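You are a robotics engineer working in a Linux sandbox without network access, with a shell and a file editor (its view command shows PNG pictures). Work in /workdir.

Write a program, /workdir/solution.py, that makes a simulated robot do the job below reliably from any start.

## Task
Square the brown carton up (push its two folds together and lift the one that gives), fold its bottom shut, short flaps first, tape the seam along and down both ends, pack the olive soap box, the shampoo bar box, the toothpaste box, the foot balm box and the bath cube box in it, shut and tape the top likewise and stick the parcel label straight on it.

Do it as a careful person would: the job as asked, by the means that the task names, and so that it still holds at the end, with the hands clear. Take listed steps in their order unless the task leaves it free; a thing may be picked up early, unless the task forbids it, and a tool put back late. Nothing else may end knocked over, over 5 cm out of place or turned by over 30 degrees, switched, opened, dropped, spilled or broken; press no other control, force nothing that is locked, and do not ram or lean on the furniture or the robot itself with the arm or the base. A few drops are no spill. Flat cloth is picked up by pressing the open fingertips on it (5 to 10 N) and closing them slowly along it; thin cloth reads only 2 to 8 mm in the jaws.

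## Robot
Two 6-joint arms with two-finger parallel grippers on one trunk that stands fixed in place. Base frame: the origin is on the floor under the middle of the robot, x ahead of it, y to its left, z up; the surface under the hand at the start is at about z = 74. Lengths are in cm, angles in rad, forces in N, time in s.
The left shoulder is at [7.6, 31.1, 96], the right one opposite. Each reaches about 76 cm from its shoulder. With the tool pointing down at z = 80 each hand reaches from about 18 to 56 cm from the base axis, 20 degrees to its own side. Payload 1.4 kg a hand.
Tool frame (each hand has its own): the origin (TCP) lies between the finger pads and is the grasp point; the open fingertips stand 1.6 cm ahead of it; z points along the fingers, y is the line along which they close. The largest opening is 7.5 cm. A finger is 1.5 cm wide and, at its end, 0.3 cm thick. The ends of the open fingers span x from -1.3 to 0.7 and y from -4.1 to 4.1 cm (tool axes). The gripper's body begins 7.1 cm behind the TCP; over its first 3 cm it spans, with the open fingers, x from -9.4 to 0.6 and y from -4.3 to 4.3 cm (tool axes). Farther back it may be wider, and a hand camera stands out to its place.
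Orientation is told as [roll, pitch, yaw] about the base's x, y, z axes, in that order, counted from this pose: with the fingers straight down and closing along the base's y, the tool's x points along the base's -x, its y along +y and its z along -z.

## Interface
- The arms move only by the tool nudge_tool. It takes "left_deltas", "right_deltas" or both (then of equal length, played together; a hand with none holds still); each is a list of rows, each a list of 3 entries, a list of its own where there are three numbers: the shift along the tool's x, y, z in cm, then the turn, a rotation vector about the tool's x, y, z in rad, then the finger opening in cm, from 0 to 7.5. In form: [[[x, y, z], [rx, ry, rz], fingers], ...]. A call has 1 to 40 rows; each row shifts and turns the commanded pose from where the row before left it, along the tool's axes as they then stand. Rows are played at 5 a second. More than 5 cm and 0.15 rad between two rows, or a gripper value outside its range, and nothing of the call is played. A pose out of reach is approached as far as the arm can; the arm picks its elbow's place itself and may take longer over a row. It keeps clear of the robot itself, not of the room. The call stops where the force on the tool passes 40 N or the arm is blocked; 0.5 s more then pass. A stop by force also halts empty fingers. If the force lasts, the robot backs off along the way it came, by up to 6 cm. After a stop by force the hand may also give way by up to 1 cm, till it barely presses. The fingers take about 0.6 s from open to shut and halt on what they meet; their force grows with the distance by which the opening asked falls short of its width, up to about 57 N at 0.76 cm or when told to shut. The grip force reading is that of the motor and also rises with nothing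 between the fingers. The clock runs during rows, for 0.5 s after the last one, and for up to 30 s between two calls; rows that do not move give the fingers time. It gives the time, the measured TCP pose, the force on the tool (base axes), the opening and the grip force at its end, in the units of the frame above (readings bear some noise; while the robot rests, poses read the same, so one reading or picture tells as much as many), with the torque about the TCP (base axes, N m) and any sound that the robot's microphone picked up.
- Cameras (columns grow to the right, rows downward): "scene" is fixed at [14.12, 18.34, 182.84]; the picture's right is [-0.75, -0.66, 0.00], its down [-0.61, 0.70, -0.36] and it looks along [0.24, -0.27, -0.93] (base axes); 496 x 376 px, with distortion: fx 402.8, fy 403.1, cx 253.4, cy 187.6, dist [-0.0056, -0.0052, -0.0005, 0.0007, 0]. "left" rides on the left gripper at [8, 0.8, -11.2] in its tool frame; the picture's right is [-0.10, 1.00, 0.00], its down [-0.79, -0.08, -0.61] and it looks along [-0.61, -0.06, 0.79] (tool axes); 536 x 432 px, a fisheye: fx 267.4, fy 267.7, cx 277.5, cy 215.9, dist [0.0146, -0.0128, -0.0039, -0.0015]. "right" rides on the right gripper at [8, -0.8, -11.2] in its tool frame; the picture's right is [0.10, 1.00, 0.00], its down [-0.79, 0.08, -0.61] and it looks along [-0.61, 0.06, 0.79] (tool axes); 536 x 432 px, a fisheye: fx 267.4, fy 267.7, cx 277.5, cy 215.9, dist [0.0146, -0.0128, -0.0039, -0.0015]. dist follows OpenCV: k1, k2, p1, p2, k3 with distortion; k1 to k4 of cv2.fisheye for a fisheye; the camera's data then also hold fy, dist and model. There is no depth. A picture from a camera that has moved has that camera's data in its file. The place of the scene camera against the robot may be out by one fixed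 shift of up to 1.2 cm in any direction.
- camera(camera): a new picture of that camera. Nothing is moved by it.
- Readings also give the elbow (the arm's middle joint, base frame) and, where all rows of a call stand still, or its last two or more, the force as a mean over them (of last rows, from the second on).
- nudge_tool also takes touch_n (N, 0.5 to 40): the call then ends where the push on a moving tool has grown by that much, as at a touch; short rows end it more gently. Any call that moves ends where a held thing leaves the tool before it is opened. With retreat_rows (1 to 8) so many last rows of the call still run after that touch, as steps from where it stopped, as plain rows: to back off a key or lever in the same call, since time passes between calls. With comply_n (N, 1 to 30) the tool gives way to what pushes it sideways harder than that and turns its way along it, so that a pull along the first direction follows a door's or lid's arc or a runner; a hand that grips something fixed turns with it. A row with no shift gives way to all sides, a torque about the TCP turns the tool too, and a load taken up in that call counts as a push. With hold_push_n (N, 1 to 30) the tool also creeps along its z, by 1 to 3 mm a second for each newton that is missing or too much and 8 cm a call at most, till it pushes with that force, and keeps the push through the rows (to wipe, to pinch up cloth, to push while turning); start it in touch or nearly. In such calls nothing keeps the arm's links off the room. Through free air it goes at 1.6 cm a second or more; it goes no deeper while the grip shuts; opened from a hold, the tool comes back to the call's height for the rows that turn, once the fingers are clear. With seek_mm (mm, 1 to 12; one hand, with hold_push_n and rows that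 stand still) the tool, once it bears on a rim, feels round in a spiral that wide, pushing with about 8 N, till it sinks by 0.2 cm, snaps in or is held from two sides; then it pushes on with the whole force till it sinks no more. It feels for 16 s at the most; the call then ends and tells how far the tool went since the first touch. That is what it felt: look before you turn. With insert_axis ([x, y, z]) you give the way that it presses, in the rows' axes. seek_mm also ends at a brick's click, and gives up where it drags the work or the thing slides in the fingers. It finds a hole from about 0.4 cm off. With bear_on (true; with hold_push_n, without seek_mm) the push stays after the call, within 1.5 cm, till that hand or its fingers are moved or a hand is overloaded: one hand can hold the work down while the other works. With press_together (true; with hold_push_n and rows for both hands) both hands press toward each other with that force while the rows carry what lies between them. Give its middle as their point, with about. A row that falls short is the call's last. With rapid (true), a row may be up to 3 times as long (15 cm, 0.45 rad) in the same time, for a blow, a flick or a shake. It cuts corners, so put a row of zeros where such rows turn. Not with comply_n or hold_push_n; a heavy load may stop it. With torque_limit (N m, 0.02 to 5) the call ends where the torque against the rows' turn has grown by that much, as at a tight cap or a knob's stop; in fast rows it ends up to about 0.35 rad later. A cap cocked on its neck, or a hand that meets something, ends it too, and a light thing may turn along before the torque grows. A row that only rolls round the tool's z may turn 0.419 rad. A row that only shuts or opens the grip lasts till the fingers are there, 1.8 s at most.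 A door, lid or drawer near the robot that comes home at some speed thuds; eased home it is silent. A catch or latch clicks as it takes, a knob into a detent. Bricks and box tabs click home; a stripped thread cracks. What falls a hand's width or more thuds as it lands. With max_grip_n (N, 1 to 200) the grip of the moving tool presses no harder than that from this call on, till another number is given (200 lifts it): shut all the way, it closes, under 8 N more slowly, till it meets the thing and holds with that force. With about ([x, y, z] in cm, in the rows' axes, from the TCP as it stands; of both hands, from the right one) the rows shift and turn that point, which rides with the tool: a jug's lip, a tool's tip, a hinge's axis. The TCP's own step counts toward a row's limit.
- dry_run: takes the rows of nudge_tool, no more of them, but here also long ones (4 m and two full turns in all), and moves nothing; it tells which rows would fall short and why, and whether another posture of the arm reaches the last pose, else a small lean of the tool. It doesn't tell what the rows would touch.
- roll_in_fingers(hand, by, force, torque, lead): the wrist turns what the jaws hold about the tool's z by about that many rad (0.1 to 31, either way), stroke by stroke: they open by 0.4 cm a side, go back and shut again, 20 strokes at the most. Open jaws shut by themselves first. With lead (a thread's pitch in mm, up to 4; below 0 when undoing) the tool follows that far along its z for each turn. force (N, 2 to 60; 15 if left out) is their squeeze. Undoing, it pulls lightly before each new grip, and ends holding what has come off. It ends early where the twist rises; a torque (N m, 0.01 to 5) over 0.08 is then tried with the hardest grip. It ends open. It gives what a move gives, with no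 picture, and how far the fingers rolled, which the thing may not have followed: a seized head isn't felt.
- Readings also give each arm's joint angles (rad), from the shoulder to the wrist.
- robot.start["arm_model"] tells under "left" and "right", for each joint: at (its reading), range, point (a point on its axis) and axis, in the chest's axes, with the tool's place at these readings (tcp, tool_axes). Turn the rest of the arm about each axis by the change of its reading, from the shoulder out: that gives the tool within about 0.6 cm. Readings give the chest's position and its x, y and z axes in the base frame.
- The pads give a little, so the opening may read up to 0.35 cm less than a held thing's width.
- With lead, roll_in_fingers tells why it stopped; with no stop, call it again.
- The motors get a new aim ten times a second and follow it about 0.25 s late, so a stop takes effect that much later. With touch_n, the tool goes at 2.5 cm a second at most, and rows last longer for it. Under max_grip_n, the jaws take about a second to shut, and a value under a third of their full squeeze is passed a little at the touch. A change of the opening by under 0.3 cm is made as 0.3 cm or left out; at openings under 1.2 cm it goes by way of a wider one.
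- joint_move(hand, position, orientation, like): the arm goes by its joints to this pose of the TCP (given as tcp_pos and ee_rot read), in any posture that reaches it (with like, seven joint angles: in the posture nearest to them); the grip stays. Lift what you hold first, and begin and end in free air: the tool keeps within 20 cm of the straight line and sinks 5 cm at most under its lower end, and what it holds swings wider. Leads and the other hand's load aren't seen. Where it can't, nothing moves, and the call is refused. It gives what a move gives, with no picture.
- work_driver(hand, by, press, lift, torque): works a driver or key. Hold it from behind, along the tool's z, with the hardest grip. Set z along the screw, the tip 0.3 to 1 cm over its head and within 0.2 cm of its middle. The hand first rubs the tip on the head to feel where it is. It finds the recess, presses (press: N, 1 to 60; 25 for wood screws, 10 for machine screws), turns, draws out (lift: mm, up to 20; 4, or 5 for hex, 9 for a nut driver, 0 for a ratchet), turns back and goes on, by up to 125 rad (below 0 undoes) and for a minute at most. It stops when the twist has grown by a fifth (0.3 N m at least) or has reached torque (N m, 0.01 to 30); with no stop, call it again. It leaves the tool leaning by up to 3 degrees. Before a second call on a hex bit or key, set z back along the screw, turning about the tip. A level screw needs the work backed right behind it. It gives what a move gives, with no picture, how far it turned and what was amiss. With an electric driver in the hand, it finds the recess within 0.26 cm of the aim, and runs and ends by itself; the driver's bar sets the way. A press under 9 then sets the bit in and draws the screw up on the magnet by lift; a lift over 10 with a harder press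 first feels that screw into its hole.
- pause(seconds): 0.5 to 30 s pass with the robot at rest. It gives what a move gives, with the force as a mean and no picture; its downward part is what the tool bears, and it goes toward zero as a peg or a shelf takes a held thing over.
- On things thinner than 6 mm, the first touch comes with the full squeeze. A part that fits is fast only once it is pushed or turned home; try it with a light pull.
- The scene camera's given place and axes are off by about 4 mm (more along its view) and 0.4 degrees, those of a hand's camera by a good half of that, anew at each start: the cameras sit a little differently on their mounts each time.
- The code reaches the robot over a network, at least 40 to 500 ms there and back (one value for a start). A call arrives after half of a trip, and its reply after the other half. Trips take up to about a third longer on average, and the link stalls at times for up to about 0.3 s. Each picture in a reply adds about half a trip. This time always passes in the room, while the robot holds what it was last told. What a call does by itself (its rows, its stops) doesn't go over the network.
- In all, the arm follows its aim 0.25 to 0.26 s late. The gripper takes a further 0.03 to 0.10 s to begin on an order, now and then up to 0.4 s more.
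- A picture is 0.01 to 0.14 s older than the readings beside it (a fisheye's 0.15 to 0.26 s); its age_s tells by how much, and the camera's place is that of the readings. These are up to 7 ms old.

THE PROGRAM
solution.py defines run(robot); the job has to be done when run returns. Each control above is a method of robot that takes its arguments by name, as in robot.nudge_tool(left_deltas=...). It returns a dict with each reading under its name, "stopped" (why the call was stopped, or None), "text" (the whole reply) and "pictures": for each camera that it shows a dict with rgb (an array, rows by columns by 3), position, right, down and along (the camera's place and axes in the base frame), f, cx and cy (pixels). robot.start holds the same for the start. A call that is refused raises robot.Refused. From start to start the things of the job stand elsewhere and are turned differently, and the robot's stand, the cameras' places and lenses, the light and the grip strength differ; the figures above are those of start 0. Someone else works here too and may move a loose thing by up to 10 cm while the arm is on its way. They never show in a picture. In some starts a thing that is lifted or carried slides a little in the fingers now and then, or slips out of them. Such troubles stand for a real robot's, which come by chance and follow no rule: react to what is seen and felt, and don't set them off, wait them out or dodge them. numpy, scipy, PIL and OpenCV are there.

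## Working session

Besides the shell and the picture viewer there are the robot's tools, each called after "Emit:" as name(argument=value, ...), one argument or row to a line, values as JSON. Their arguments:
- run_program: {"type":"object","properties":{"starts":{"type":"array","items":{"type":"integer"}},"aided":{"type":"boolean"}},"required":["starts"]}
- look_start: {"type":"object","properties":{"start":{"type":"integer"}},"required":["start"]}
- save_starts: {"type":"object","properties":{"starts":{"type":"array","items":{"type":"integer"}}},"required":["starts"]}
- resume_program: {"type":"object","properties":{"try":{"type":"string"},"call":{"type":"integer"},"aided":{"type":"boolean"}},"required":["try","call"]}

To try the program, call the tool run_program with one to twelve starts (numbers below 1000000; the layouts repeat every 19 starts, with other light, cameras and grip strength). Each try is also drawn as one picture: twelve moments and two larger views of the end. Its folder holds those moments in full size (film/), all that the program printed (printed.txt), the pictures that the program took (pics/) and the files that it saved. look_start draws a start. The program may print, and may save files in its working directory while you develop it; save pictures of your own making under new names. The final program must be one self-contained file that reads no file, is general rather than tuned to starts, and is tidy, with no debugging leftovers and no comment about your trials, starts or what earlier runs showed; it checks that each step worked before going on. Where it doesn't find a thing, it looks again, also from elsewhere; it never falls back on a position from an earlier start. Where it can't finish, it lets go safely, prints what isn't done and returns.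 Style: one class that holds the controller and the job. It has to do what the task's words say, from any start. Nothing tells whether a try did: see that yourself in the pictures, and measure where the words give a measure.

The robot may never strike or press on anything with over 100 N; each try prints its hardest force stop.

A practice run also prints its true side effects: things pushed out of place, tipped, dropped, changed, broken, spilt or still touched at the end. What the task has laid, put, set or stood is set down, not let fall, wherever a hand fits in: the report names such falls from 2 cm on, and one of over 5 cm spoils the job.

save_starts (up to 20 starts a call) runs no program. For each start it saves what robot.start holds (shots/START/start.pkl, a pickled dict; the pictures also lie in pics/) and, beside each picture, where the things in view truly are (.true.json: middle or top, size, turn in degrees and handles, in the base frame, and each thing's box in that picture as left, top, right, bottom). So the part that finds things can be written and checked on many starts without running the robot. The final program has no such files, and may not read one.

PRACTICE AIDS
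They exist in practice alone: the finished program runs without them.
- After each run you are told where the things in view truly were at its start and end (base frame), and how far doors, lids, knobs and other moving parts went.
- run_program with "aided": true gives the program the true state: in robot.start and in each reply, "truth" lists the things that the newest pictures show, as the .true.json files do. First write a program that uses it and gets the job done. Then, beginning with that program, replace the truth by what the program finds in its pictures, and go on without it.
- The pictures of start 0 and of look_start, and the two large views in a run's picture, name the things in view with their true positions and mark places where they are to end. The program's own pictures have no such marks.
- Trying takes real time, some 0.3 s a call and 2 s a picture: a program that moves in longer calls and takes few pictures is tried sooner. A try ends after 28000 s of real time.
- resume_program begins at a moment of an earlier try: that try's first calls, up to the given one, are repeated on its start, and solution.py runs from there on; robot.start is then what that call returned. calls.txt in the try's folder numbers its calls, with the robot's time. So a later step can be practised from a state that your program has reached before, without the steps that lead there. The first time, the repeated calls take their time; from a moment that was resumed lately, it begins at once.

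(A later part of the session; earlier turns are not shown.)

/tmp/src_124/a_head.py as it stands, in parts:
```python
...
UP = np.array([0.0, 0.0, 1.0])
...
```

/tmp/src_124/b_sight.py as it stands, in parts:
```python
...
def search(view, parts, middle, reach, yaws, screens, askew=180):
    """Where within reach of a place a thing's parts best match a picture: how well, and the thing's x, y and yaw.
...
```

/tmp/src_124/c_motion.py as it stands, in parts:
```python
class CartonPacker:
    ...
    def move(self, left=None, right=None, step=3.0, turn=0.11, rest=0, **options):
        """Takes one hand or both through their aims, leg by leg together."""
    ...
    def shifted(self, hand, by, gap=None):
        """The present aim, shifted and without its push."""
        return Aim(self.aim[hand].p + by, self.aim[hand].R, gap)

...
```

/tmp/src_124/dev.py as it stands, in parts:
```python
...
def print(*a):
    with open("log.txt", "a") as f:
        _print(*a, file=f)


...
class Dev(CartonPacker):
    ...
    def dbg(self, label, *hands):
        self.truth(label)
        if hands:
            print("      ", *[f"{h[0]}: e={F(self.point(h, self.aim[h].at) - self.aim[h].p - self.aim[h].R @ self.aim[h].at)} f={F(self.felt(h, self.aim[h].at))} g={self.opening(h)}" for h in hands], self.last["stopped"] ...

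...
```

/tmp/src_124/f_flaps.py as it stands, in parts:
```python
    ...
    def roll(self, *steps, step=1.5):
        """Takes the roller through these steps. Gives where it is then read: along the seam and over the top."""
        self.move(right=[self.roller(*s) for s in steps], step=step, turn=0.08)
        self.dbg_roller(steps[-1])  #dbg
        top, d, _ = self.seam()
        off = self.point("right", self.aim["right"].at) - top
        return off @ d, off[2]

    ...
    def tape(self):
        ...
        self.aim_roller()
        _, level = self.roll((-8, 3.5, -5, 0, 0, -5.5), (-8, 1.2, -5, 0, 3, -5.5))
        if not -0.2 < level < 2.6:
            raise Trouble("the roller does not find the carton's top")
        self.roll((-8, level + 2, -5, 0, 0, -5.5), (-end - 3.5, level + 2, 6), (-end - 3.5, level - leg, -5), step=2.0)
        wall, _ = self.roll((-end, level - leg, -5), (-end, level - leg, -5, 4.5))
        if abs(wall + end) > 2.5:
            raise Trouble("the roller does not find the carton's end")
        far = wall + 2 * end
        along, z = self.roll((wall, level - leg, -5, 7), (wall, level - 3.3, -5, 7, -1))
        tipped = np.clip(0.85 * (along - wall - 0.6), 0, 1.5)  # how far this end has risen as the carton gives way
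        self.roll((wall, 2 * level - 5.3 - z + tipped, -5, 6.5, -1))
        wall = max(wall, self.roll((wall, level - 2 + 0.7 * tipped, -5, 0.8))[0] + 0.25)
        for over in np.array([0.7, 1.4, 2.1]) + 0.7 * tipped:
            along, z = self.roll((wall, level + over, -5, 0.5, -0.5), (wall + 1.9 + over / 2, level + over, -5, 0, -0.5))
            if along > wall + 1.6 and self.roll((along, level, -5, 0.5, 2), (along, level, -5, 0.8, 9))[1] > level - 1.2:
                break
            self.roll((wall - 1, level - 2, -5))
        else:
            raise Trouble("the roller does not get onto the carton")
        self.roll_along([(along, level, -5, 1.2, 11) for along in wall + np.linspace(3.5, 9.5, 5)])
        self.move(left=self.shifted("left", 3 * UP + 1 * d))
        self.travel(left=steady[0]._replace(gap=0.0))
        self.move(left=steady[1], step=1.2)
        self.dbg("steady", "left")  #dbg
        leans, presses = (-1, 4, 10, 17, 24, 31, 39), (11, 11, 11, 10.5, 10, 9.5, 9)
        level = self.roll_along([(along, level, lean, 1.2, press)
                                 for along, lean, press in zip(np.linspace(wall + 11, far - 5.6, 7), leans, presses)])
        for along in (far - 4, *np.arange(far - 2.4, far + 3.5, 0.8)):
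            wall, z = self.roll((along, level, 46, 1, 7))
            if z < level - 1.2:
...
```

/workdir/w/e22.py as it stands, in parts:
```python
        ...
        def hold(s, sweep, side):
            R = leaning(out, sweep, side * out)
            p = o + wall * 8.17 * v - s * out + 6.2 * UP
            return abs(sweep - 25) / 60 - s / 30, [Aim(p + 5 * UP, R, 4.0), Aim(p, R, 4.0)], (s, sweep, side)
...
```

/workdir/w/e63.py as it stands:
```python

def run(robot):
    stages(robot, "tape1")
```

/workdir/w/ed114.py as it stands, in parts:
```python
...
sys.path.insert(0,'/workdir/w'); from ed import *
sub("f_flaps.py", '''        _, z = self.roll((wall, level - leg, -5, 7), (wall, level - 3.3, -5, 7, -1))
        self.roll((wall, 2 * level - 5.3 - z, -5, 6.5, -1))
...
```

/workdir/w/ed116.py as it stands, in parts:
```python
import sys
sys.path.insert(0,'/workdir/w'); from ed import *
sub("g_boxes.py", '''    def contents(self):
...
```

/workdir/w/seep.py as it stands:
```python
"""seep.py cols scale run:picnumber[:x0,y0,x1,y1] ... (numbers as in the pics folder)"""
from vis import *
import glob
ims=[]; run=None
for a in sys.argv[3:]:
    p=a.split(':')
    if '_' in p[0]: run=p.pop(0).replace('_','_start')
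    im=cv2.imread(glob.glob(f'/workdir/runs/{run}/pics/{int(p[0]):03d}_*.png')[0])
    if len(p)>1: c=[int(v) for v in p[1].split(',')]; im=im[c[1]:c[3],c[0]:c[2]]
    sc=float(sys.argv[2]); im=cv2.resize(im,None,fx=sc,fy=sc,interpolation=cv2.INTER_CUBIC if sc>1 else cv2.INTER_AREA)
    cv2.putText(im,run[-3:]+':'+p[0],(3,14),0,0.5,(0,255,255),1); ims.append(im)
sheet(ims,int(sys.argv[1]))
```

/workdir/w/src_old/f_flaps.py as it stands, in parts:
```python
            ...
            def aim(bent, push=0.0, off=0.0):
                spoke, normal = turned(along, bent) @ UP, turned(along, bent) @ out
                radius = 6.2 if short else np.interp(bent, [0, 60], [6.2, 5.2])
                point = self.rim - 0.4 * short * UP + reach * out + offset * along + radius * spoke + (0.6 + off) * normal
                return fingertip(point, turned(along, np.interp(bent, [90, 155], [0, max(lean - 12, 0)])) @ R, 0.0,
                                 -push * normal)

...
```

```bash
cd /workdir && for s in 453 451 407; do echo $s; sed -n '/^== fold1/,/^== tape1/p' runs/126_start$s/log.txt | grep -v -E "find|choose|near" | cut -c1-170 | head -22; done; grep -n -A22 "def command(" src/c_motion.py
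```

```text
453
== fold1 call 196 t=642
   cpu 176
  T204 gun wall=89 ftf=2 rbf=97 ([34.8, -14.4, 87.1], -33.0, 90) 
       r: e=(0.1 0.0 0.3) f=(0.1 -0.0 -0.1) g=2.19 
      still (1.00 0.00)
  T209 hold wall=89 bbf=91 fbf=91 ftf=2 lbf=98 rbf=97 ([34.6, -14.4, 87.2], -33.0, 90) 
       l: e=(-0.4 0.8 -0.3) f=(0.7 -0.6 -16.6) g=5.52 
  R210 (-8.0 4.0 -5.0) -> (-8.2 -0.1 4.1) f (0.1 0.4 -0.4) [34.6, -14.4, 87.2] -33.0 
      roller (0 0 0 42 50 51 51 49 21 0 28 49 48 47 44 29 0) (0.0 0.1 0.1 -0.0 0.2 0.2 0.3 0.2) seam (0.20 -0.10 -0.55)
  R213 (-8.0 1.2 -5.0 0.0 3.0 -5.5) -> (-8.0 -5.9 1.2) f (-0.0 0.8 -3.3) [34.8, -14.4, 87.1] -33.0 
  R214 (-16.5 -5.8 -5.0) -> (-16.8 -0.1 -5.2) f (0.1 1.2 -1.7) [34.8, -14.4, 87.1] -33.0 
  R215 (-13.0 -5.8 -5.0 4.5) -> (-12.9 0.0 -5.6) f (4.3 -0.0 -0.6) [34.7, -14.4, 87.2] -33.0 
  R216 (-12.9 -2.1 -5.0 7.0 -1.0) -> (-11.2 -0.0 -1.5) f (6.1 0.4 -0.5) [33.7, -13.5, 87.6] -33.0  heard: rip
  R217 (-12.9 -0.5 -5.0 6.5 -1.0) -> (-10.9 -0.2 0.3) f (5.6 1.2 -1.3) [33.5, -13.5, 87.7] -33.0 
  R218 (-12.9 -0.2 -5.0 0.8) -> (-12.1 0.0 0.2) f (0.4 0.1 -0.8) [33.9, -13.9, 87.5] -33.0 
  R219 (-9.2 2.5 -5.0 0.0 -0.5) -> (-9.6 0.2 2.9) f (-0.1 0.1 -0.1) [34.0, -14.0, 87.4] -33.0 
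  R220 (-9.6 1.2 -5.0 0.8 9.0) -> (-9.2 0.0 1.1) f (0.5 -0.5 -8.7) [34.7, -14.4, 87.1] -33.0  heard: rip
  R221 (-8.3 1.2 -5.0 1.2 11.0) -> (-8.2 -0.2 1.1) f (1.1 -0.4 -10.9) [34.7, -14.4, 87.1] -33.0 
  R222 (-6.8 1.2 -5.0 1.2 11.0) -> (-6.8 -0.1 1.1) f (1.1 -0.0 -10.9) [34.7, -14.4, 87.1] -33.0  heard: rip
  R223 (-5.3 1.2 -5.0 1.2 11.0) -> (-5.3 -0.0 1.0) f (1.1 -0.2 -10.7) [34.7, -14.4, 87.1] -33.0  heard: rip
  R224 (-3.8 1.2 -5.0 1.2 11.0) -> (-3.9 0.0 1.0) f (1.1 -0.6 -10.5) [34.7, -14.4, 87.1] -33.0  heard: rip
  R225 (-2.3 1.2 -5.0 1.2 11.0) -> (-2.3 -0.0 1.0) f (1.1 -0.3 -10.6) [34.7, -14.4, 87.1] -33.0 
451
== fold1 call 185 t=557
   cpu 110
  T191 gun wall=0 fbf=52 ftf=2 rbf=96 ([35.1, -14.3, 87.1], -32.0, 90) 
       r: e=(-0.0 -0.0 0.0) f=(0.2 0.0 -0.0) g=2.18 
      still (1.00 0.00)
  T196 hold wall=91 bbf=91 fbf=91 ftf=1 lbf=97 rbf=96 ([35.1, -14.1, 87.1], -32.0, 90) 
       l: e=(-0.7 0.7 -0.2) f=(1.1 -0.9 -17.4) g=5.52 
  R197 (-8.0 4.0 -5.0) -> (-8.4 -0.0 3.9) f (0.1 -0.1 0.1) [35.1, -14.1, 87.1] -32.0 
      roller (14 50 50 50 50 45 0 6 47 43 0 0 0 0 0 0 0) (0.3 0.3 0.3 0.3 0.2 0.4 0.4) seam (0.20 0.04 -0.36)
  R200 (-8.0 1.2 -5.0 0.0 3.0 -5.5) -> (-8.3 -5.4 1.4) f (0.1 0.0 -3.6) [35.1, -14.1, 87.1] -32.0 
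  R201 (-16.5 -5.6 -5.0) -> (-16.7 -0.1 -5.2) f (0.2 0.6 -0.9) [35.1, -14.1, 87.1] -32.0 
  R202 (-13.0 -5.6 -5.0 4.5) -> (-12.9 -0.0 -5.6) f (4.3 -0.2 0.1) [35.1, -14.1, 87.1] -32.0 
  R203 (-12.9 -1.9 -5.0 7.0 -1.0) -> (-12.4 0.1 -1.7) f (6.7 -0.8 0.9) [35.1, -14.1, 87.2] -32.0  heard: rip
  R204 (-12.9 -0.8 -5.0 6.5 -1.0) -> (-12.5 0.0 -0.1) f (6.3 0.5 -0.5) [35.1, -14.1, 87.2] -32.0  heard: rip
  R205 (-12.9 -0.6 -5.0 0.8) -> (-13.1 0.1 -0.4) f (0.9 -0.7 -0.2) [35.1, -14.1, 87.1] -32.0 
  R206 (-10.6 2.1 -5.0 0.0 -0.5) -> (-10.7 0.1 2.2) f (-0.1 -0.7 0.6) [35.1, -14.1, 87.1] -32.0 
  R207 (-10.7 1.4 -5.0 0.8 9.0) -> (-10.5 -0.1 1.4) f (0.6 -0.0 -9.0) [35.1, -14.1, 87.1] -32.0  heard: rip
  R208 (-9.3 1.4 -5.0 1.2 11.0) -> (-9.6 -0.1 1.3) f (1.2 -0.4 -10.6) [35.1, -14.1, 87.1] -32.0  heard: rip
  R209 (-7.8 1.4 -5.0 1.2 11.0) -> (-7.9 0.1 1.3) f (1.0 -0.9 -10.4) [35.1, -14.1, 87.1] -32.0  heard: rip
  R210 (-6.3 1.4 -5.0 1.2 11.0) -> (-6.6 -0.0 1.3) f (1.1 -0.9 -10.3) [35.1, -14.1, 87.1] -32.0 
  R211 (-4.8 1.4 -5.0 1.2 11.0) -> (-5.1 -0.1 1.3) f (1.1 -1.0 -10.2) [35.1, -14.1, 87.1] -32.0  heard: rip
  R212 (-3.3 1.4 -5.0 1.2 11.0) -> (-3.6 -0.1 1.3) f (1.0 -1.2 -10.1) [35.1, -14.1, 87.1] -32.0  heard: rip
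407
== fold1 call 179 t=603
   cpu 103
  T185 gun wall=0 fbf=52 ftf=1 ([35.3, -13.9, 87.1], -33.0, 90) 
       r: e=(0.0 -0.1 0.2) f=(0.7 -0.0 -0.4) g=2.17 
      still (1.00 0.72)
  T190 hold wall=90 bbf=91 ftf=1 lbf=98 rbf=98 ([35.3, -13.8, 87.1], -33.0, 90) 
       l: e=(-0.4 0.9 -0.3) f=(0.8 -1.0 -16.9) g=5.71 
  R191 (-8.0 4.0 -5.0) -> (-8.3 -0.0 4.2) f (0.1 0.3 -0.7) [35.3, -13.8, 87.1] -33.0 
      roller (13 48 49 51 50 47 0 19 47 49 47 46 9 0 0 0 0) (-0.7 -0.7 -0.7 -0.8 -0.8 -0.5 -0.6 -0.5 -0.5) seam (0.20 -0.03 -0.48)
  R194 (-8.0 1.2 -5.0 0.0 3.0 -5.5) -> (-8.3 -4.6 1.5) f (0.3 0.7 -4.1) [35.3, -13.8, 87.1] -33.0 
  R195 (-16.5 -5.5 -5.0) -> (-16.7 1.0 -4.7) f (0.1 1.1 -1.7) [35.3, -13.8, 87.1] -33.0 
  R196 (-13.0 -5.5 -5.0 4.5) -> (-12.7 0.8 -5.3) f (4.2 -0.1 -0.4) [35.3, -13.8, 87.1] -33.0 
  R197 (-12.7 -1.8 -5.0 7.0 -1.0) -> (-12.3 1.0 -1.2) f (6.7 -0.0 -0.0) [35.3, -13.8, 87.2] -33.0  heard: rip
  R198 (-12.7 -1.0 -5.0 6.5 -1.0) -> (-12.3 1.0 -0.6) f (6.2 -0.2 0.1) [35.3, -13.8, 87.2] -33.0 
  R199 (-12.7 -0.5 -5.0 0.8) -> (-12.9 1.1 0.1) f (0.9 0.2 -1.1) [35.3, -13.8, 87.1] -33.0 
  R200 (-10.4 2.2 -5.0 0.0 -0.5) -> (-10.7 1.1 2.5) f (-0.1 -0.4 0.2) [35.3, -13.8, 87.1] -33.0 
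  R201 (-10.7 1.5 -5.0 0.8 9.0) -> (-10.2 0.7 1.5) f (0.7 0.3 -9.1) [35.3, -13.8, 87.1] -33.0  heard: rip
  R202 (-9.2 1.5 -5.0 1.2 11.0) -> (-9.2 0.6 1.4) f (1.2 0.4 -11.2) [35.3, -13.8, 87.1] -33.0  heard: rip
  R203 (-7.7 1.5 -5.0 1.2 11.0) -> (-7.7 0.8 1.4) f (1.1 0.1 -11.0) [35.3, -13.8, 87.1] -33.0  heard: rip
  R204 (-6.2 1.5 -5.0 1.2 11.0) -> (-6.1 0.9 1.4) f (1.1 -0.4 -10.8) [35.3, -13.8, 87.1] -33.0 
  R205 (-4.7 1.5 -5.0 1.2 11.0) -> (-4.7 0.8 1.4) f (1.2 -0.2 -10.9) [35.3, -13.8, 87.1] -33.0  heard: rip
  R206 (-3.2 1.5 -5.0 1.2 11.0) -> (-3.2 0.9 1.4) f (1.1 -0.5 -10.7) [35.3, -13.8, 87.1] -33.0  heard: rip
49:    def command(self, hand, aim):
50-        """The pose to ask for, so that the soft joints give the aim under its push and the held weight."""
51-        arm, load, torque = self.arms[hand], self.held[hand], np.zeros(6)
52-        q = inverse_kinematics(arm, aim.p, aim.R)[0]
53-        if aim.push is not None and np.any(aim.push):
54-            torque += joint_torques(arm, q, aim.p + aim.R @ (TIP if aim.at is None else aim.at), aim.push)
55-        if load:
56-            torque += joint_torques(arm, q, aim.p + aim.R @ load.centre, load.weight * UP)
57-        if torque.any():
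58-            torque *= min(1.0, MOST_LEAD / max(np.linalg.norm(chain(arm, q + torque / STIFFNESS)[2] - aim.p), 1.0))
59-        return chain(AS_READ[hand], q + torque / STIFFNESS)[2:]
60-
61-    def felt(self, hand, at=TIP):
62-        """The force that the tool puts on things at its point `at`, from how far the joints have given."""
63-        arm, load, q, (p, R) = self.arms[hand], self.held[hand], self.read_joints(hand), self.pose(hand)
64-        torque = (inverse_kinematics(AS_READ[hand], *self.sent[hand])[0] - q) * STIFFNESS
65-        if load:
66-            torque -= joint_torques(arm, q, p + R @ load.centre, load.weight * UP)
67-        trust = 1 / np.array([50.0, 50.0, 50.0, 8.0, 8.0, 8.0])
68-        levers = joint_torques(arm, q, p + R @ at, np.eye(3))
69-        return np.linalg.lstsq(levers * trust[:, None], torque * trust, rcond=None)[0]
70-
71-    def completed(self, hand, path):
```

```bash
cd /workdir && grep -n -A8 "def shifted" src/c_motion.py; cat > w/ed117.py <<'EOF'
import sys
sys.path.insert(0,'/workdir/w'); from ed import *
sub("f_flaps.py", '''        far = wall + 2 * end
''', '''        far, hold = wall + 2 * end, self.aim["left"]
        self.move(left=hold._replace(push=hold.push - 4 * d), step=1.5)  # against the roller, which would tip the carton
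        self.dbg("braced", "left")  #dbg
''')
sub("f_flaps.py", '''        self.roll((wall, 2 * level - 5.3 - z + tipped, -5, 6.5, -1))
''', '''        self.roll((wall, 2 * level - 5.3 - z + tipped, -5, 6.5, -1))
        self.dbg("pushed", "left")  #dbg
''')
sub("f_flaps.py", '''        self.move(left=self.shifted("left", 3 * UP + 1 * d))
''', '''        self.dbg("rolled", "left")  #dbg
        self.move(left=self.shifted("left", 3 * UP + 1 * d))
''')
EOF
python3 w/ed117.py && python3 build.py w/e63.py runs/126_start453/state_fold1.pkl
```

```text
151:    def shifted(self, hand, by, gap=None):
152-        """The present aim, shifted and without its push."""
153-        return Aim(self.aim[hand].p + by, self.aim[hand].R, gap)
154-
155-    # ---------------------------------------------------------------- keeping clear of things
156-
157-    def tool_balls(self, hand, gap=None):
158-        load = self.held[hand]
159-        if load:
resume at call (196, 'fold1')
```

Emit:
resume_program(
  try="126_start453",
  call=196,
  aided=true,
)

```text
start 453: the program ran to its end; ended at 796 s after 68 calls; force stops 0; side effects: none; picture: runs/127_start453/film.png
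truly, at the start (base frame, cm): brown carton middle [48.9, 7.1, 74.2], turned -80.0 degrees; olive soap box middle [66.8, 31.8, 75.5], turned 117.0 degrees; brown carton inside top [44.5, 6.3, 82.3], turned -80.0 degrees; shampoo bar box middle [42.0, 42.5, 75.5], turned -154.0 degrees; toothpaste box middle [71.0, 17.4, 75.5], turned 75.0 degrees; foot balm box middle [37.4, 22.2, 75.8], turned -80.0 degrees; bath cube box middle [47.0, 28.3, 75.6], turned -98.0 degrees; parcel label middle [74.5, -27.7, 81.5], turned -102.0 degrees; brown carton front bottom flap middle [39.9, 5.4, 74.2], turned to 0.0 degrees (shut 90.0, open 0.0); brown carton left bottom flap middle [39.6, 8.9, 74.8], turned to 0.0 degrees (shut 90.0, open 0.0); brown carton back bottom flap middle [42.8, -10.3, 75.1], turned to 0.0 degrees (shut 90.0, open 0.0); brown carton left wall middle [48.2, 10.5, 74.8], turned to 2.0 degrees (shut 90.0, open 0.0); brown carton back wall middle [51.8, -8.6, 75.1], turned to 178.0 degrees (shut 90.0, open 0.0); brown carton left top flap middle [56.8, 12.1, 74.8], turned to 0.0 degrees (shut 90.0, open 0.0); brown carton front top flap middle [57.9, 8.7, 74.2], turned to 0.0 degrees (shut 90.0, open 0.0); brown carton back top flap middle [60.8, -7.0, 75.1], turned to 0.0 degrees (shut 90.0, open 0.0)
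truly, at the end (base frame, cm): brown carton middle [34.8, -14.5, 87.1], turned -33.0 degrees; olive soap box middle [52.7, 49.7, 75.5], turned -158.0 degrees; brown carton inside top [39.2, -7.6, 91.6], turned -33.0 degrees; shampoo bar box middle [42.0, 42.5, 75.5], turned -154.0 degrees; toothpaste box middle [57.8, 34.3, 75.5], turned -56.0 degrees; foot balm box middle [37.4, 22.2, 75.8], turned -80.0 degrees; bath cube box middle [47.0, 28.3, 75.6], turned -98.0 degrees; parcel label middle [74.5, -27.7, 81.5], turned -102.0 degrees
truly, parts that move: brown carton front bottom flap turns from 90 (shut) to 0 (open) degrees: 0 at the start, -8.3 to 90.8 on the way, 90.6 at the end; brown carton left bottom flap turns from 90 (shut) to 0 (open) degrees: 0 at the start, 0 to 161.3 on the way, 98.1 at the end; brown carton back bottom flap turns from 90 (shut) to 0 (open) degrees: 0 at the start, -6 to 90.7 on the way, 90.6 at the end; brown carton left wall turns from 90 (shut) to 0 (open) degrees: 2 at the start, 2 to 134.1 on the way, 89 at the end; brown carton back wall turns from 90 (shut) to 0 (open) degrees: 178 at the start, 45.9 to 178 on the way, 91 at the end; brown carton left top flap turns from 90 (shut) to 0 (open) degrees: 0 at the start, -0.6 to 0 on the way, -0.6 at the end; brown carton front top flap turns from 90 (shut) to 0 (open) degrees: 0 at the start, -0.2 to 3.9 on the way, 2.1 at the end; brown carton back top flap turns from 90 (shut) to 0 (open) degrees: 0 at the start, -2.4 to 1.2 on the way, -0.8 at the end
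done
```

```bash
cd /workdir; cat runs/127_start453/log.txt | grep -v -E "find|choose|near" | cut -c1-170 | head -60
```

```text
  T204 gun wall=89 ftf=2 rbf=97 ([34.8, -14.4, 87.1], -33.0, 90) 
       r: e=(0.1 -0.0 0.3) f=(0.6 0.2 -0.2) g=2.19 
      still (1.00 0.00)
  T209 hold wall=89 bbf=91 fbf=91 lbf=98 rbf=97 ([34.6, -14.3, 87.2], -33.0, 90) 
       l: e=(-0.5 0.8 -0.3) f=(0.8 -0.7 -16.8) g=5.54 
  R210 (-8.0 4.0 -5.0) -> (-8.2 -0.1 4.1) f (0.0 0.2 -0.4) [34.6, -14.3, 87.2] -33.0 
      roller (0 0 9 48 50 51 50 49 13 0 35 48 47 47 43 5 0) (0.2 0.1 0.2 0.1 0.1 0.3 0.4 0.4 0.4) seam (0.20 -0.03 -0.52)
  R213 (-8.0 1.2 -5.0 0.0 3.0 -5.5) -> (-8.3 -6.0 1.3) f (0.0 1.6 -3.8) [34.8, -14.4, 87.1] -33.0 
  R214 (-16.5 -5.7 -5.0) -> (-16.7 -0.1 -5.0) f (0.1 1.2 -1.8) [34.8, -14.4, 87.1] -33.0 
  R215 (-13.0 -5.7 -5.0 4.5) -> (-13.0 -0.0 -5.4) f (4.3 0.0 -0.8) [34.7, -14.4, 87.2] -33.0 
  T216 braced wall=89 bbf=91 fbf=91 lbf=98 rbf=97 ([34.7, -14.4, 87.2], -33.0, 90) 
       l: e=(-0.1 0.8 -0.2) f=(3.7 -2.7 -16.3) g=5.57 
  R217 (-13.0 -2.0 -5.0 7.0 -1.0) -> (-12.5 -0.3 -1.6) f (6.8 0.9 -0.4) [34.7, -14.4, 87.2] -33.0  heard: rip
  R218 (-13.0 -1.1 -5.0 6.5 -1.0) -> (-12.6 -0.1 -0.6) f (6.3 0.5 -0.7) [34.7, -14.4, 87.2] -33.0  heard: rip
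  T218 pushed wall=89 bbf=91 fbf=91 lbf=98 rbf=97 ([34.7, -14.4, 87.2], -33.0, 90) 
       l: e=(-0.2 0.8 -0.3) f=(3.8 -2.7 -16.3) g=5.57 
  R219 (-13.0 -0.7 -5.0 0.8) -> (-13.3 -0.1 -0.4) f (0.9 0.5 -0.9) [34.7, -14.5, 87.1] -33.0 
  R220 (-10.7 2.0 -5.0 0.0 -0.5) -> (-11.0 -0.0 2.2) f (-0.1 -0.0 0.1) [34.7, -14.5, 87.1] -33.0 
  R221 (-11.0 1.3 -5.0 0.8 9.0) -> (-10.6 -0.5 1.2) f (0.7 0.9 -9.4) [34.7, -14.5, 87.1] -33.0  heard: rip
  R222 (-9.5 1.3 -5.0 1.2 11.0) -> (-9.4 -0.5 1.1) f (1.2 0.6 -11.2) [34.7, -14.5, 87.1] -33.0  heard: rip
  R223 (-8.0 1.3 -5.0 1.2 11.0) -> (-7.7 -0.1 1.2) f (1.1 0.5 -11.2) [34.7, -14.5, 87.1] -33.0  heard: rip
  R224 (-6.5 1.3 -5.0 1.2 11.0) -> (-6.3 0.0 1.1) f (1.1 -0.2 -10.8) [34.7, -14.5, 87.1] -33.0 
  R225 (-5.0 1.3 -5.0 1.2 11.0) -> (-5.0 0.0 1.1) f (1.1 -0.1 -10.8) [34.7, -14.5, 87.1] -33.0  heard: rip
  R226 (-3.5 1.3 -5.0 1.2 11.0) -> (-3.6 -0.1 1.1) f (1.1 -0.1 -10.9) [34.7, -14.5, 87.1] -33.0  heard: rip
  T226 rolled wall=89 bbf=91 fbf=91 lbf=98 rbf=97 ([34.7, -14.5, 87.1], -33.0, 90) 
       l: e=(-0.1 0.6 -0.3) f=(3.6 -2.5 -16.0) g=5.57 
  T229 steady wall=89 bbf=91 btf=-1 fbf=91 lbf=98 rbf=97 ([34.8, -14.5, 87.1], -33.0, 90) 
       l: e=(-0.2 0.7 -0.1) f=(0.8 -3.3 -16.9) g=0.0 
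  R230 (-2.0 1.3 -1.0 1.2 11.0) -> (-1.7 -0.1 1.1) f (1.0 -0.2 -10.9) [34.8, -14.5, 87.1] -33.0  heard: rip
  R231 (-0.4 1.3 4.0 1.2 11.0) -> (0.1 -0.2 1.1) f (0.8 0.3 -11.4) [34.8, -14.5, 87.1] -33.0  heard: rip
  R232 (1.2 1.3 10.0 1.2 11.0) -> (1.7 -0.1 1.1) f (0.8 0.4 -11.5) [34.8, -14.5, 87.1] -33.0  heard: rip
  R233 (2.8 1.3 17.0 1.2 10.5) -> (3.3 0.1 1.1) f (0.7 0.2 -10.9) [34.8, -14.5, 87.1] -33.0 
  R234 (4.3 1.3 24.0 1.2 10.0) -> (5.1 0.2 1.2) f (0.3 0.3 -10.5) [34.8, -14.5, 87.1] -33.0  heard: rip
  R235 (5.9 1.3 31.0 1.2 9.5) -> (6.9 0.2 1.2) f (-0.2 1.0 -10.6) [34.8, -14.5, 87.1] -33.0  heard: rip
  R236 (7.5 1.3 39.0 1.2 9.0) -> (8.4 0.0 1.2) f (-0.8 1.7 -10.4) [34.8, -14.5, 87.1] -33.0  heard: rip
  R237 (9.1 1.2 46.0 1.0 7.0) -> (9.7 -0.0 1.2) f (-0.8 1.5 -8.2) [34.8, -14.5, 87.1] -33.0  heard: rip
  R238 (10.7 1.2 46.0 1.0 7.0) -> (12.9 -0.6 -1.0) f (-1.8 2.0 -5.7) [34.8, -14.5, 87.1] -33.0 
  R239 (12.9 -1.4 46.0) -> (13.3 0.1 -0.9) f (-2.0 1.9 -2.0) [34.8, -14.5, 87.1] -33.0 
  R240 (11.4 -1.4 46.0 -3.0 0.8) -> (12.3 0.4 -1.3) f (-4.7 1.2 -1.9) [34.8, -14.5, 87.1] -33.0  heard: rip
  R241 (12.3 -1.2 46.0 -5.0 0.9) -> (12.2 -0.3 -1.1) f (-5.0 -0.3 -0.9) [34.8, -14.6, 87.1] -33.0 
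  R242 (12.3 -3.3 46.0 -5.0 0.9) -> (12.3 -0.3 -3.0) f (-5.9 0.9 -1.9) [34.8, -14.6, 87.1] -33.0  heard: rip
  R243 (12.3 -6.4 46.0 -5.0 0.9) -> (12.3 -0.1 -6.1) f (-6.2 1.1 -2.4) [34.8, -14.6, 87.1] -33.0  heard: rip
  R244 (13.8 -5.8 38.0) -> (14.1 0.2 -5.6) f (-0.1 -0.3 -0.4) [34.8, -14.6, 87.1] -33.0 
  R245 (15.3 -4.9 30.5) -> (15.6 0.1 -4.8) f (-0.1 -0.1 -0.4) [34.8, -14.6, 87.1] -33.0 
  R246 (17.3 -4.3 27.5) -> (17.5 0.3 -4.0) f (-0.1 -0.4 -0.4) [34.8, -14.6, 87.1] -33.0 
  R247 (19.3 -3.7 24.5) -> (19.5 0.2 -3.2) f (-0.6 0.9 -1.6) [34.8, -14.6, 87.1] -33.0 
  R248 (21.3 -3.1 21.5) -> (21.4 0.2 -2.7) f (-0.2 0.2 -1.0) [34.8, -14.6, 87.1] -33.0  heard: snap
   laid[256] gun (53 -47 43) err (0.4 -0.1 0.2)
      top 1 (1.00 0.56)
   SEE[258] (39.2 -7.7 87.1) yaw -32 sh 89 fl (90 90 90 90) agree 0.96 sup 0.72 (1.14 0.70 1.03 1.07 1.09 1.13 1.12) | err (-0.2 -0.0) yaw 0.8 sh 0.0  [34.8, -14.5, 87.1]
      tape (0.93 0.92 0.92 0.92 0.91 0.90 0.87 0.86 0.84 0.83 0.80) (0.54 0.53 0.53 0.52 0.51 0.49 0.47 0.46 0.44 0.43 0.40)
      tape (1.06 1.06 1.06) (0.68 0.67 0.68)
      tape (0.73 0.74 0.71) (0.32 0.31 0.27)
== tape1 call 264 t=796
   cpu 16
```

```bash
cd /workdir && sed -i '/self.dbg("braced"/d;/self.dbg("pushed"/d;/self.dbg("rolled"/d' src/f_flaps.py; cat runs/118_start407/printed.txt | cut -c1-150; ls runs/118_start407/pics | grep png | tr '\n' ' ' | cut -c500-; echo; ls runs/125_start451/pics | grep png | tr '\n' ' ' | cut -c500-
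```

```text
Trouble: the gun has slipped out of the fingers.
Trouble: the tape does not lie along the seam and down both ends.
Trouble: the tape does not lie along the seam and down both ends.
Trouble: the tape does not lie along the seam and down both ends.
Trouble: the tape does not lie along the seam and down both ends.
Not done: tape the bottom; turn the carton over; pack box 1 of 5; pack box 2 of 5; pack box 3 of 5; pack box 4 of 5; pack box 5 of 5; fold the top shu
ht.png 094_right.png 108_left.png 118_left.png 129_left.png 139_scene.png 141_scene.png 146_scene.png 147_scene.png 149_scene.png 154_scene.png 156_scene.png 170_scene.png 173_scene.png 183_scene.png 185_scene.png 195_scene.png 197_scene.png 202_scene.png 204_scene.png 211_scene.png 213_scene.png 229_scene.png 230_scene.png 232_right.png 243_scene.png 245_right.png 248_scene.png 250_right.png 253_right.png 266_scene.png 268_right.png 280_right.png 288_scene.png 292_left.png 339_scene.png 340_scene.png 364_scene.png 365_scene.png 367_right.png 374_scene.png 378_left.png 424_scene.png 425_scene.png 448_scene.png 449_scene.png 451_right.png 458_scene.png 462_left.png 510_scene.png 511_scene.png 534_scene.png 535_scene.png 537_right.png 549_right.png 556_scene.png 560_left.png 607_scene.png 608_scene.png 610_right.png 622_scene.png 

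ng 142_scene.png 144_right.png 156_left.png 165_scene.png 167_scene.png 172_scene.png 173_scene.png 175_scene.png 188_scene.png 190_scene.png 200_scene.png 202_scene.png 212_scene.png 214_scene.png 219_scene.png 221_scene.png 228_scene.png 230_scene.png 245_scene.png 246_scene.png 248_right.png 255_scene.png 259_left.png 307_scene.png 309_left.png 313_scene.png 337_scene.png 338_scene.png 340_right.png 348_scene.png 352_left.png 399_scene.png 401_left.png 404_right.png 407_scene.png 416_scene.png 418_scene.png 428_scene.png 429_scene.png 431_left.png 433_left.png 438_scene.png 447_scene.png 449_left.png 451_scene.png 453_left.png 455_left.png 460_scene.png 469_scene.png 471_left.png 473_scene.png 475_left.png 477_left.png 482_scene.png 491_scene.png 493_left.png 495_scene.png 497_left.png 499_left.png 504_scene.png 513_scene.png 515_left.png 517_scene.png 519_left.png 521_left.png 530_scene.png 532_left.png 534_scene.png 535_scene.png 537_left.png 539_left.png 548_left.png 553_scene.png 562_scene.png 564_left.png 567_scene.png 574_scene.png 576_scene.png 581_scene.png 583_scene.png 590_scene.png 592_scene.png 624_scene.png 625_scene.png 627_right.png 634_scene.png 638_left.png 687_scene.png 689_left.png 692_right.png 694_scene.png 696_right.png 708_scene.png 709_scene.png 710_scene.png 712_right.png 714_right.png 720_scene.png 725_scene.png 727_scene.png 731_scene.png 732_scene.png 
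```

```bash
cd /workdir && w/py seep.py 4 0.62 118_407:292 339 340 378 424 607 125_451:259 307 309 352 401 404
```

```text
(no output)
```

View /workdir/w/m.png

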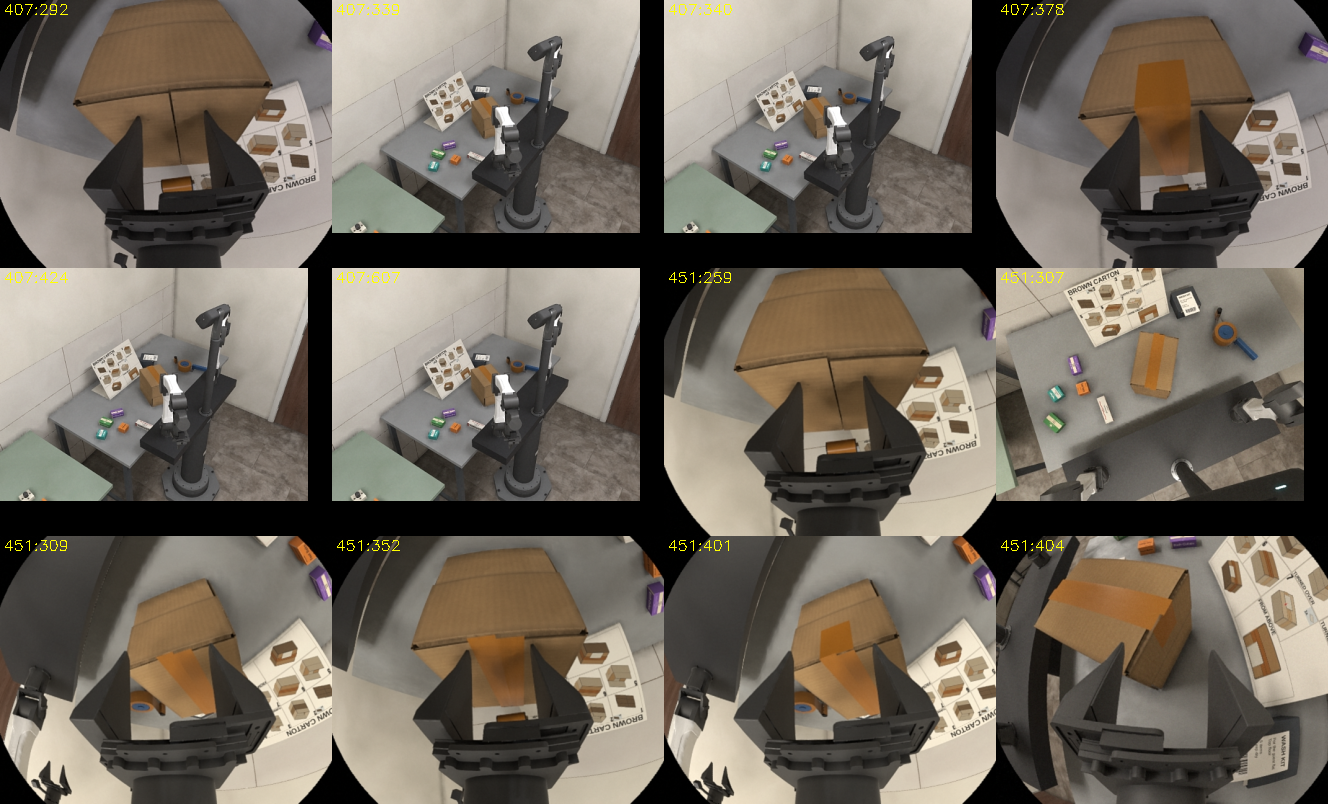

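```bash
cd /workdir && for r in 101_start337 111_start385; do echo $r; grep -B28 -m1 "tape does not lie" runs/$r/log.txt | grep -E "^  R|tape" | cut -c1-150 | head -18; done; cat > w/s61.py <<'EOF'
"""far corner of all logged passes"""
import glob,re
import numpy as np
from collections import Counter
out=[]
for f in sorted(glob.glob('/workdir/runs/1[012]*/log.txt')):
    L=open(f).read().split('\n')
    for i,l in enumerate(L):
        if re.search(r'R\d+ \(.* 46.0 -3.0 0.8\)',l):
            R=[m for m in (re.match(r'\s+R\d+ \((.*?)\) -> \((.*?)\) f \((.*?)\)(.*)',x) for x in L[i-12:i+24]) if m]
            k=[j for j,m in enumerate(R) if m[1].endswith('-3.0 0.8')][0]
            snd=''.join('S' if 'snap' in m[4] else 'r' if 'rip' in m[4] else '.' for m in R[k-4:k+4])
            seg='\n'.join(L[i:i+45]).split('\n== ')[0]
            out.append((f.split('/')[-2],snd,'does not lie' in seg,[m[2] for m in R[k-3:k+4]]))
print(Counter((o[1][2:],o[2]) for o in out))
for o in out:
    if o[2] or 'S' in o[1]: print(o)
EOF
w/py s61.py | cut -c1-400
```

```text
101_start337
  R237 (2.7 1.2 17.0 1.2 10.5) -> (3.1 0.8 1.3) f (0.8 -0.5 -10.3) [34.8, -14.3, 87.1] -33.0  heard: rip
  R238 (4.3 1.2 25.0 1.2 10.0) -> (4.8 0.9 1.4) f (0.8 -0.5 -9.7) [34.8, -14.3, 87.1] -33.0  heard: rip
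  R239 (5.9 1.2 33.0 1.2 9.5) -> (6.5 0.9 1.5) f (0.8 -0.5 -9.2) [34.8, -14.3, 87.1] -33.0  heard: rip
  R240 (7.5 1.2 42.0 1.2 9.0) -> (8.2 0.7 1.4) f (0.6 -0.1 -8.9) [34.8, -14.3, 87.1] -33.0  heard: rip
  R241 (9.0 1.2 50.0 1.2 7.5) -> (9.6 0.6 1.3) f (1.1 -0.6 -6.9) [34.8, -14.3, 87.1] -33.0 
  R242 (10.6 1.3 50.0 1.0 7.0) -> (10.9 0.3 1.3) f (1.3 -0.7 -6.5) [34.8, -14.3, 87.1] -33.0  heard: rip
   !! near right 0.0 robot in roll<tape<tape_shut
  R243 (11.4 1.3 50.0 1.0 7.0) -> (14.0 0.1 -1.2) f (-1.6 1.6 -4.3) [34.8, -14.3, 87.1] -33.0 
   !! near right -1.9 robot in roll<tape<tape_shut
  R244 (14.0 -1.3 50.0) -> (14.2 0.9 -1.2) f (0.1 -0.4 0.4) [34.8, -14.3, 87.1] -33.0 
   !! near right -1.4 robot in roll<tape<tape_shut
  R245 (12.5 -1.3 50.0 -3.0 0.8) -> (12.9 0.8 -1.3) f (-3.5 0.2 -1.1) [34.9, -14.3, 87.1] -33.0 
   !! near right -0.9 robot in roll<tape<tape_shut
  R246 (12.9 -1.1 50.0 -5.0 0.9) -> (12.8 0.8 -1.2) f (-3.0 -2.7 0.7) [34.9, -14.3, 87.1] -33.0 
   !! near right -1.0 robot in roll<tape<tape_shut
  R247 (12.9 -3.2 50.0 -5.0 0.9) -> (12.8 0.7 -2.9) f (-4.6 -0.7 -0.8) [34.9, -14.3, 87.1] -33.0 
   !! near right -1.0 robot in roll<tape<tape_shut
  R248 (12.9 -6.3 50.0 -5.0 0.9) -> (13.0 0.6 -5.9) f (-5.4 0.2 -1.4) [34.9, -14.3, 87.1] -33.0 
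111_start385
  R230 (6.2 1.9 31.0 1.2 9.5) -> (6.6 0.5 2.3) f (1.4 -1.2 -8.9) [35.3, -13.2, 87.1] -33.0  heard: rip
  R231 (7.8 1.9 39.0 1.2 9.0) -> (8.4 0.4 2.2) f (1.0 -0.6 -9.1) [35.3, -13.2, 87.1] -33.0  heard: rip
  R232 (9.4 2.2 46.0 1.0 7.0) -> (10.0 0.2 2.1) f (0.8 -0.6 -6.8) [35.3, -13.2, 87.1] -33.0  heard: rip
  R233 (11.0 2.2 46.0 1.0 7.0) -> (11.3 0.1 2.1) f (1.7 -1.6 -6.5) [35.3, -13.2, 87.1] -33.0  heard: rip
  R234 (11.8 2.2 46.0 1.0 7.0) -> (12.1 0.0 2.1) f (1.5 -1.3 -6.5) [35.3, -13.2, 87.1] -33.0 
  R235 (12.6 2.2 46.0 1.0 7.0) -> (15.2 -0.2 -0.2) f (-0.6 0.2 -3.9) [35.3, -13.2, 87.1] -33.0 
   !! near right -0.9 robot in roll<tape<tape_shut
  R236 (15.2 -0.4 46.0) -> (15.4 0.9 -0.4) f (0.4 -1.2 0.7) [35.3, -13.2, 87.1] -33.0 
   !! near right -0.5 robot in roll<tape<tape_shut
  R237 (13.7 -0.4 46.0 -3.0 0.8) -> (13.7 0.5 -0.5) f (-2.8 -0.3 -0.9) [35.3, -13.2, 87.1] -33.0 
   !! near right 0.4 robot in roll<tape<tape_shut
  R238 (13.7 -0.2 46.0 -5.0 0.9) -> (13.6 0.4 -0.4) f (-4.6 -0.3 -0.7) [35.3, -13.2, 87.1] -33.0 
   !! near right 0.4 robot in roll<tape<tape_shut
  R239 (13.7 -2.3 46.0 -5.0 0.9) -> (13.6 0.4 -2.2) f (-5.4 0.3 -1.5) [35.3, -13.2, 87.1] -33.0 
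   !! near right 0.4 robot in roll<tape<tape_shut
  R240 (13.7 -5.4 46.0 -5.0 0.9) -> (13.6 0.5 -5.4) f (-5.1 0.0 -1.2) [35.3, -13.2, 87.1] -33.0 
   !! near right 0.4 robot in roll<tape<tape_shut
  R241 (15.2 -4.8 38.0) -> (15.4 1.0 -4.9) f (1.1 -2.3 1.5) [35.3, -13.2, 87.1] -33.0 
Counter({('..r.rr', False): 25, ('..r.rS', False): 21, ('...rrS', False): 6, ('...rrr', False): 5, ('..rr.S', False): 4, ('...r.r', False): 4, ('..r.r.', False): 3, ('...rr.', False): 3, ('......', True): 1, ('..rr.r', False): 1, ('..r..S', False): 1, ('...r.S', False): 1, ('..r.rr', True): 1, ('...rrr', True): 1})
('111_start380', '.r..r.rS', False, ['11.5 0.7 1.7', '14.3 0.5 -0.5', '14.4 0.6 -0.5', '13.1 0.7 -0.6', '13.1 0.5 -0.7', '13.1 0.5 -2.5', '13.1 0.5 -5.6'])
('111_start381', 'rr..r.rS', False, ['10.9 0.6 1.6', '13.3 0.4 0.1', '13.6 1.1 -0.5', '12.8 1.1 -1.1', '12.7 0.4 -1.0', '12.7 0.5 -2.8', '12.8 0.5 -5.9'])
('111_start382', 'r...r.rS', False, ['11.3 1.1 1.5', '13.8 0.1 -1.0', '14.0 0.8 -0.8', '12.6 0.8 -0.9', '12.5 0.6 -0.8', '12.5 0.6 -2.6', '12.6 0.5 -5.8'])
('111_start383', '.r..r.rS', False, ['11.2 0.2 1.3', '14.0 -0.1 -0.7', '14.2 0.4 -1.2', '12.8 0.4 -1.4', '12.7 0.2 -1.1', '12.7 0.0 -3.0', '12.8 0.2 -6.2'])
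('111_start384', '.r..rr.S', False, ['11.2 0.5 1.5', '13.6 0.3 -0.1', '13.9 0.8 -0.8', '12.7 0.5 -1.5', '12.6 -0.1 -1.3', '12.6 0.1 -3.0', '12.7 0.4 -6.2'])
('111_start385', 'r.......', True, ['12.1 0.0 2.1', '15.2 -0.2 -0.2', '15.4 0.9 -0.4', '13.7 0.5 -0.5', '13.6 0.4 -0.4', '13.6 0.4 -2.2', '13.6 0.5 -5.4'])
('111_start385', '.r..r.rS', False, ['11.4 0.5 1.5', '14.3 0.2 -0.6', '14.5 0.6 -0.7', '13.0 0.1 -0.8', '12.9 0.1 -0.8', '12.9 0.3 -2.7', '12.9 0.5 -5.9'])
('111_start388', '.r..rr.S', False, ['11.2 0.4 1.3', '13.9 0.1 -0.9', '14.1 0.6 -1.5', '12.7 0.4 -1.6', '12.6 0.3 -1.7', '12.6 0.5 -3.4', '12.6 0.6 -6.4'])
('111_start389', '.r..r.rS', False, ['11.3 -0.0 1.8', '13.9 -0.1 -0.4', '14.3 0.4 -0.8', '12.8 0.3 -1.0', '12.7 0.1 -0.9', '12.8 0.2 -2.5', '12.8 0.2 -5.7'])
('111_start390', 'r...r.rS', False, ['11.8 0.5 1.3', '14.4 -1.0 -2.2', '14.6 0.6 -1.2', '12.5 0.2 -1.1', '12.3 0.2 -1.1', '12.4 0.4 -2.8', '12.5 0.4 -6.1'])
('119_start404', '.r..r.rS', False, ['11.5 0.6 1.4', '14.2 -0.4 -1.7', '14.5 0.2 -1.4', '13.1 0.1 -1.1', '13.0 0.1 -1.1', '13.0 0.2 -2.9', '13.1 0.2 -6.0'])
('119_start407', 'r...r.rS', False, ['11.1 0.7 1.3', '13.8 -0.1 -1.3', '14.0 0.6 -1.5', '12.5 0.5 -1.5', '12.4 0.5 -1.5', '12.5 0.9 -3.1', '12.5 0.9 -6.2'])
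('119_start412', 'r...r..S', False, ['11.6 0.0 1.8', '14.5 -0.5 -0.7', '14.5 -0.0 -1.0', '13.1 -0.3 -1.1', '13.0 -0.4 -1.2', '13.1 0.1 -2.9', '13.2 0.2 -5.9'])
('119_start413', 'r....rrS', False, ['11.3 0.4 1.5', '14.0 -0.4 -1.2', '14.4 0.7 -0.9', '12.7 0.7 -0.8', '12.6 0.4 -0.7', '12.7 0.5 -2.5', '12.8 0.4 -5.5'])
('119_start414', 'r....r.S', False, ['12.0 0.6 1.5', '15.3 0.4 -1.2', '15.6 0.6 -1.5', '13.2 0.1 -1.5', '12.9 0.4 -1.5', '13.1 1.0 -3.1', '13.2 1.1 -6.5'])
('119_start415', 'r...r.rr', True, ['11.3 -0.2 1.2', '14.2 -0.6 -1.5', '14.4 0.1 -1.5', '12.7 0.0 -1.4', '12.5 0.1 -1.4', '12.5 0.0 -3.0', '12.6 0.1 -6.1'])
('119_start415', 'r....rrr', True, ['11.2 -0.1 1.2', '14.3 -1.3 -2.4', '14.6 0.3 -1.5', '12.4 -0.4 -1.3', '11.7 -0.2 -1.3', '11.8 -0.2 -3.1', '11.9 0.0 -6.2'])
('119_start415', 'rr..rr.S', False, ['10.2 0.4 1.2', '13.3 0.2 -0.6', '13.9 0.9 -1.5', '12.6 0.9 -1.8', '12.5 0.3 -1.7', '12.5 0.4 -3.5', '12.6 0.4 -6.6'])
('119_start416', 'r....rrS', False, ['11.6 -0.1 1.5', '14.3 -0.8 -1.2', '14.6 0.1 -1.4', '12.8 -0.2 -1.0', '12.6 -0.1 -1.0', '12.7 0.2 -2.9', '12.8 0.3 -6.1'])
('119_start417', '.r..r.rS', False, ['11.3 0.6 1.5', '14.0 -0.4 -1.4', '14.2 0.8 -1.1', '13.0 0.6 -1.1', '12.9 0.6 -0.9', '12.9 0.7 -2.8', '12.9 0.7 -5.8'])
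('119_start418', '.r..r.rS', False, ['11.4 0.8 1.3', '14.3 0.5 -1.1', '14.6 0.9 -1.2', '13.0 0.6 -1.3', '12.8 0.6 -1.2', '12.9 0.8 -3.2', '12.9 0.8 -6.1'])
('119_start419', '.r..r.rS', False, ['11.5 0.8 1.4', '14.2 0.5 -0.8', '14.6 0.7 -0.9', '13.0 0.5 -1.1', '12.9 0.5 -1.0', '12.9 0.6 -2.7', '13.0 0.8 -5.8'])
('119_start420', 'r...rr.S', False, ['11.1 0.1 1.3', '14.0 -0.6 -1.2', '14.0 0.3 -1.5', '12.7 0.3 -1.6', '12.6 0.2 -1.6', '12.6 0.3 -3.2', '12.6 0.3 -6.3'])
('119_start421', '.r..r.rS', False, ['11.2 0.2 1.6', '13.8 -0.0 -0.4', '14.0 0.4 -0.9', '12.8 0.5 -1.0', '12.8 0.2 -0.9', '12.8 0.3 -2.6', '12.8 0.4 -5.6'])
('124_start423', 'r....rrS', False, ['11.3 0.5 1.2', '14.0 -0.6 -1.7', '14.3 0.6 -1.4', '12.7 0.4 -1.5', '12.6 0.2 -1.5', '12.6 0.3 -3.3', '12.7 0.4 -6.4'])
('124_start432', 'r...r.rS', False, ['12.6 0.6 0.5', '14.7 -0.9 -2.7', '15.0 0.9 -1.7', '12.9 0.3 -1.6', '12.7 0.5 -1.5', '12.8 0.8 -3.2', '12.8 0.9 -6.2'])
('124_start434', 'r....rrS', False, ['11.5 -0.1 1.1', '14.0 -1.7 -2.6', '14.2 0.3 -1.7', '12.7 0.2 -1.5', '12.5 0.0 -1.3', '12.5 0.1 -3.1', '12.6 -0.1 -6.3'])
('124_start435', '.r...rrS', False, ['11.1 0.2 1.6', '14.2 -0.5 -1.4', '14.6 0.7 -1.3', '12.7 0.4 -1.2', '12.5 0.2 -1.1', '12.6 0.5 -3.0', '12.7 0.5 -6.1'])
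('124_start436', '.r..r.rS', False, ['11.5 -0.8 1.3', '13.7 -1.7 -1.2', '13.9 -0.7 -1.2', '13.0 -0.4 -1.3', '12.9 -0.9 -1.1', '12.9 -0.9 -2.9', '12.9 -0.8 -5.9'])
('124_start437', 'r...r.rS', False, ['11.3 0.5 1.4', '14.2 -0.4 -1.5', '14.3 0.8 -1.2', '12.7 0.8 -1.1', '12.5 0.6 -1.0', '12.6 0.4 -2.8', '12.6 0.3 -5.9'])
('124_start438', 'r...r.rS', False, ['11.5 0.4 1.1', '14.3 -0.9 -2.2', '14.2 0.9 -2.0', '12.7 0.7 -1.6', '12.5 0.6 -1.6', '12.6 0.5 -3.2', '12.6 0.6 -6.5'])
('124_start439', 'r...r.rS', False, ['11.5 0.1 1.3', '14.1 -0.7 -1.7', '14.3 0.0 -1.5', '12.7 -0.2 -1.3', '12.5 -0.2 -1.2', '12.6 0.0 -3.0', '12.6 0.1 -6.1'])
('124_start440', '.r..r.rS', False, ['11.3 0.3 1.6', '14.0 0.0 -0.5', '14.5 1.1 -0.5', '12.9 0.7 -1.0', '12.8 0.6 -0.9', '12.8 0.7 -2.8', '12.9 1.0 -5.9'])
('124_start441', 'r...r.rS', False, ['11.3 0.5 1.5', '14.1 -0.9 -1.9', '14.1 0.4 -1.3', '12.5 0.1 -1.2', '12.3 0.1 -1.2', '12.3 0.3 -2.9', '12.4 0.4 -6.1'])
('124_start442', 'r...r.rS', False, ['11.4 0.6 1.5', '14.2 0.1 -1.2', '14.5 0.6 -1.1', '12.9 0.5 -0.9', '12.8 0.3 -0.9', '12.9 0.5 -2.7', '12.9 0.5 -5.9'])
('124_start443', 'r....rrS', False, ['11.2 -0.4 1.7', '13.8 -1.3 -1.4', '14.0 0.3 -1.0', '12.3 0.0 -0.9', '12.1 -0.2 -0.9', '12.1 0.1 -2.6', '12.1 0.1 -5.8'])
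```

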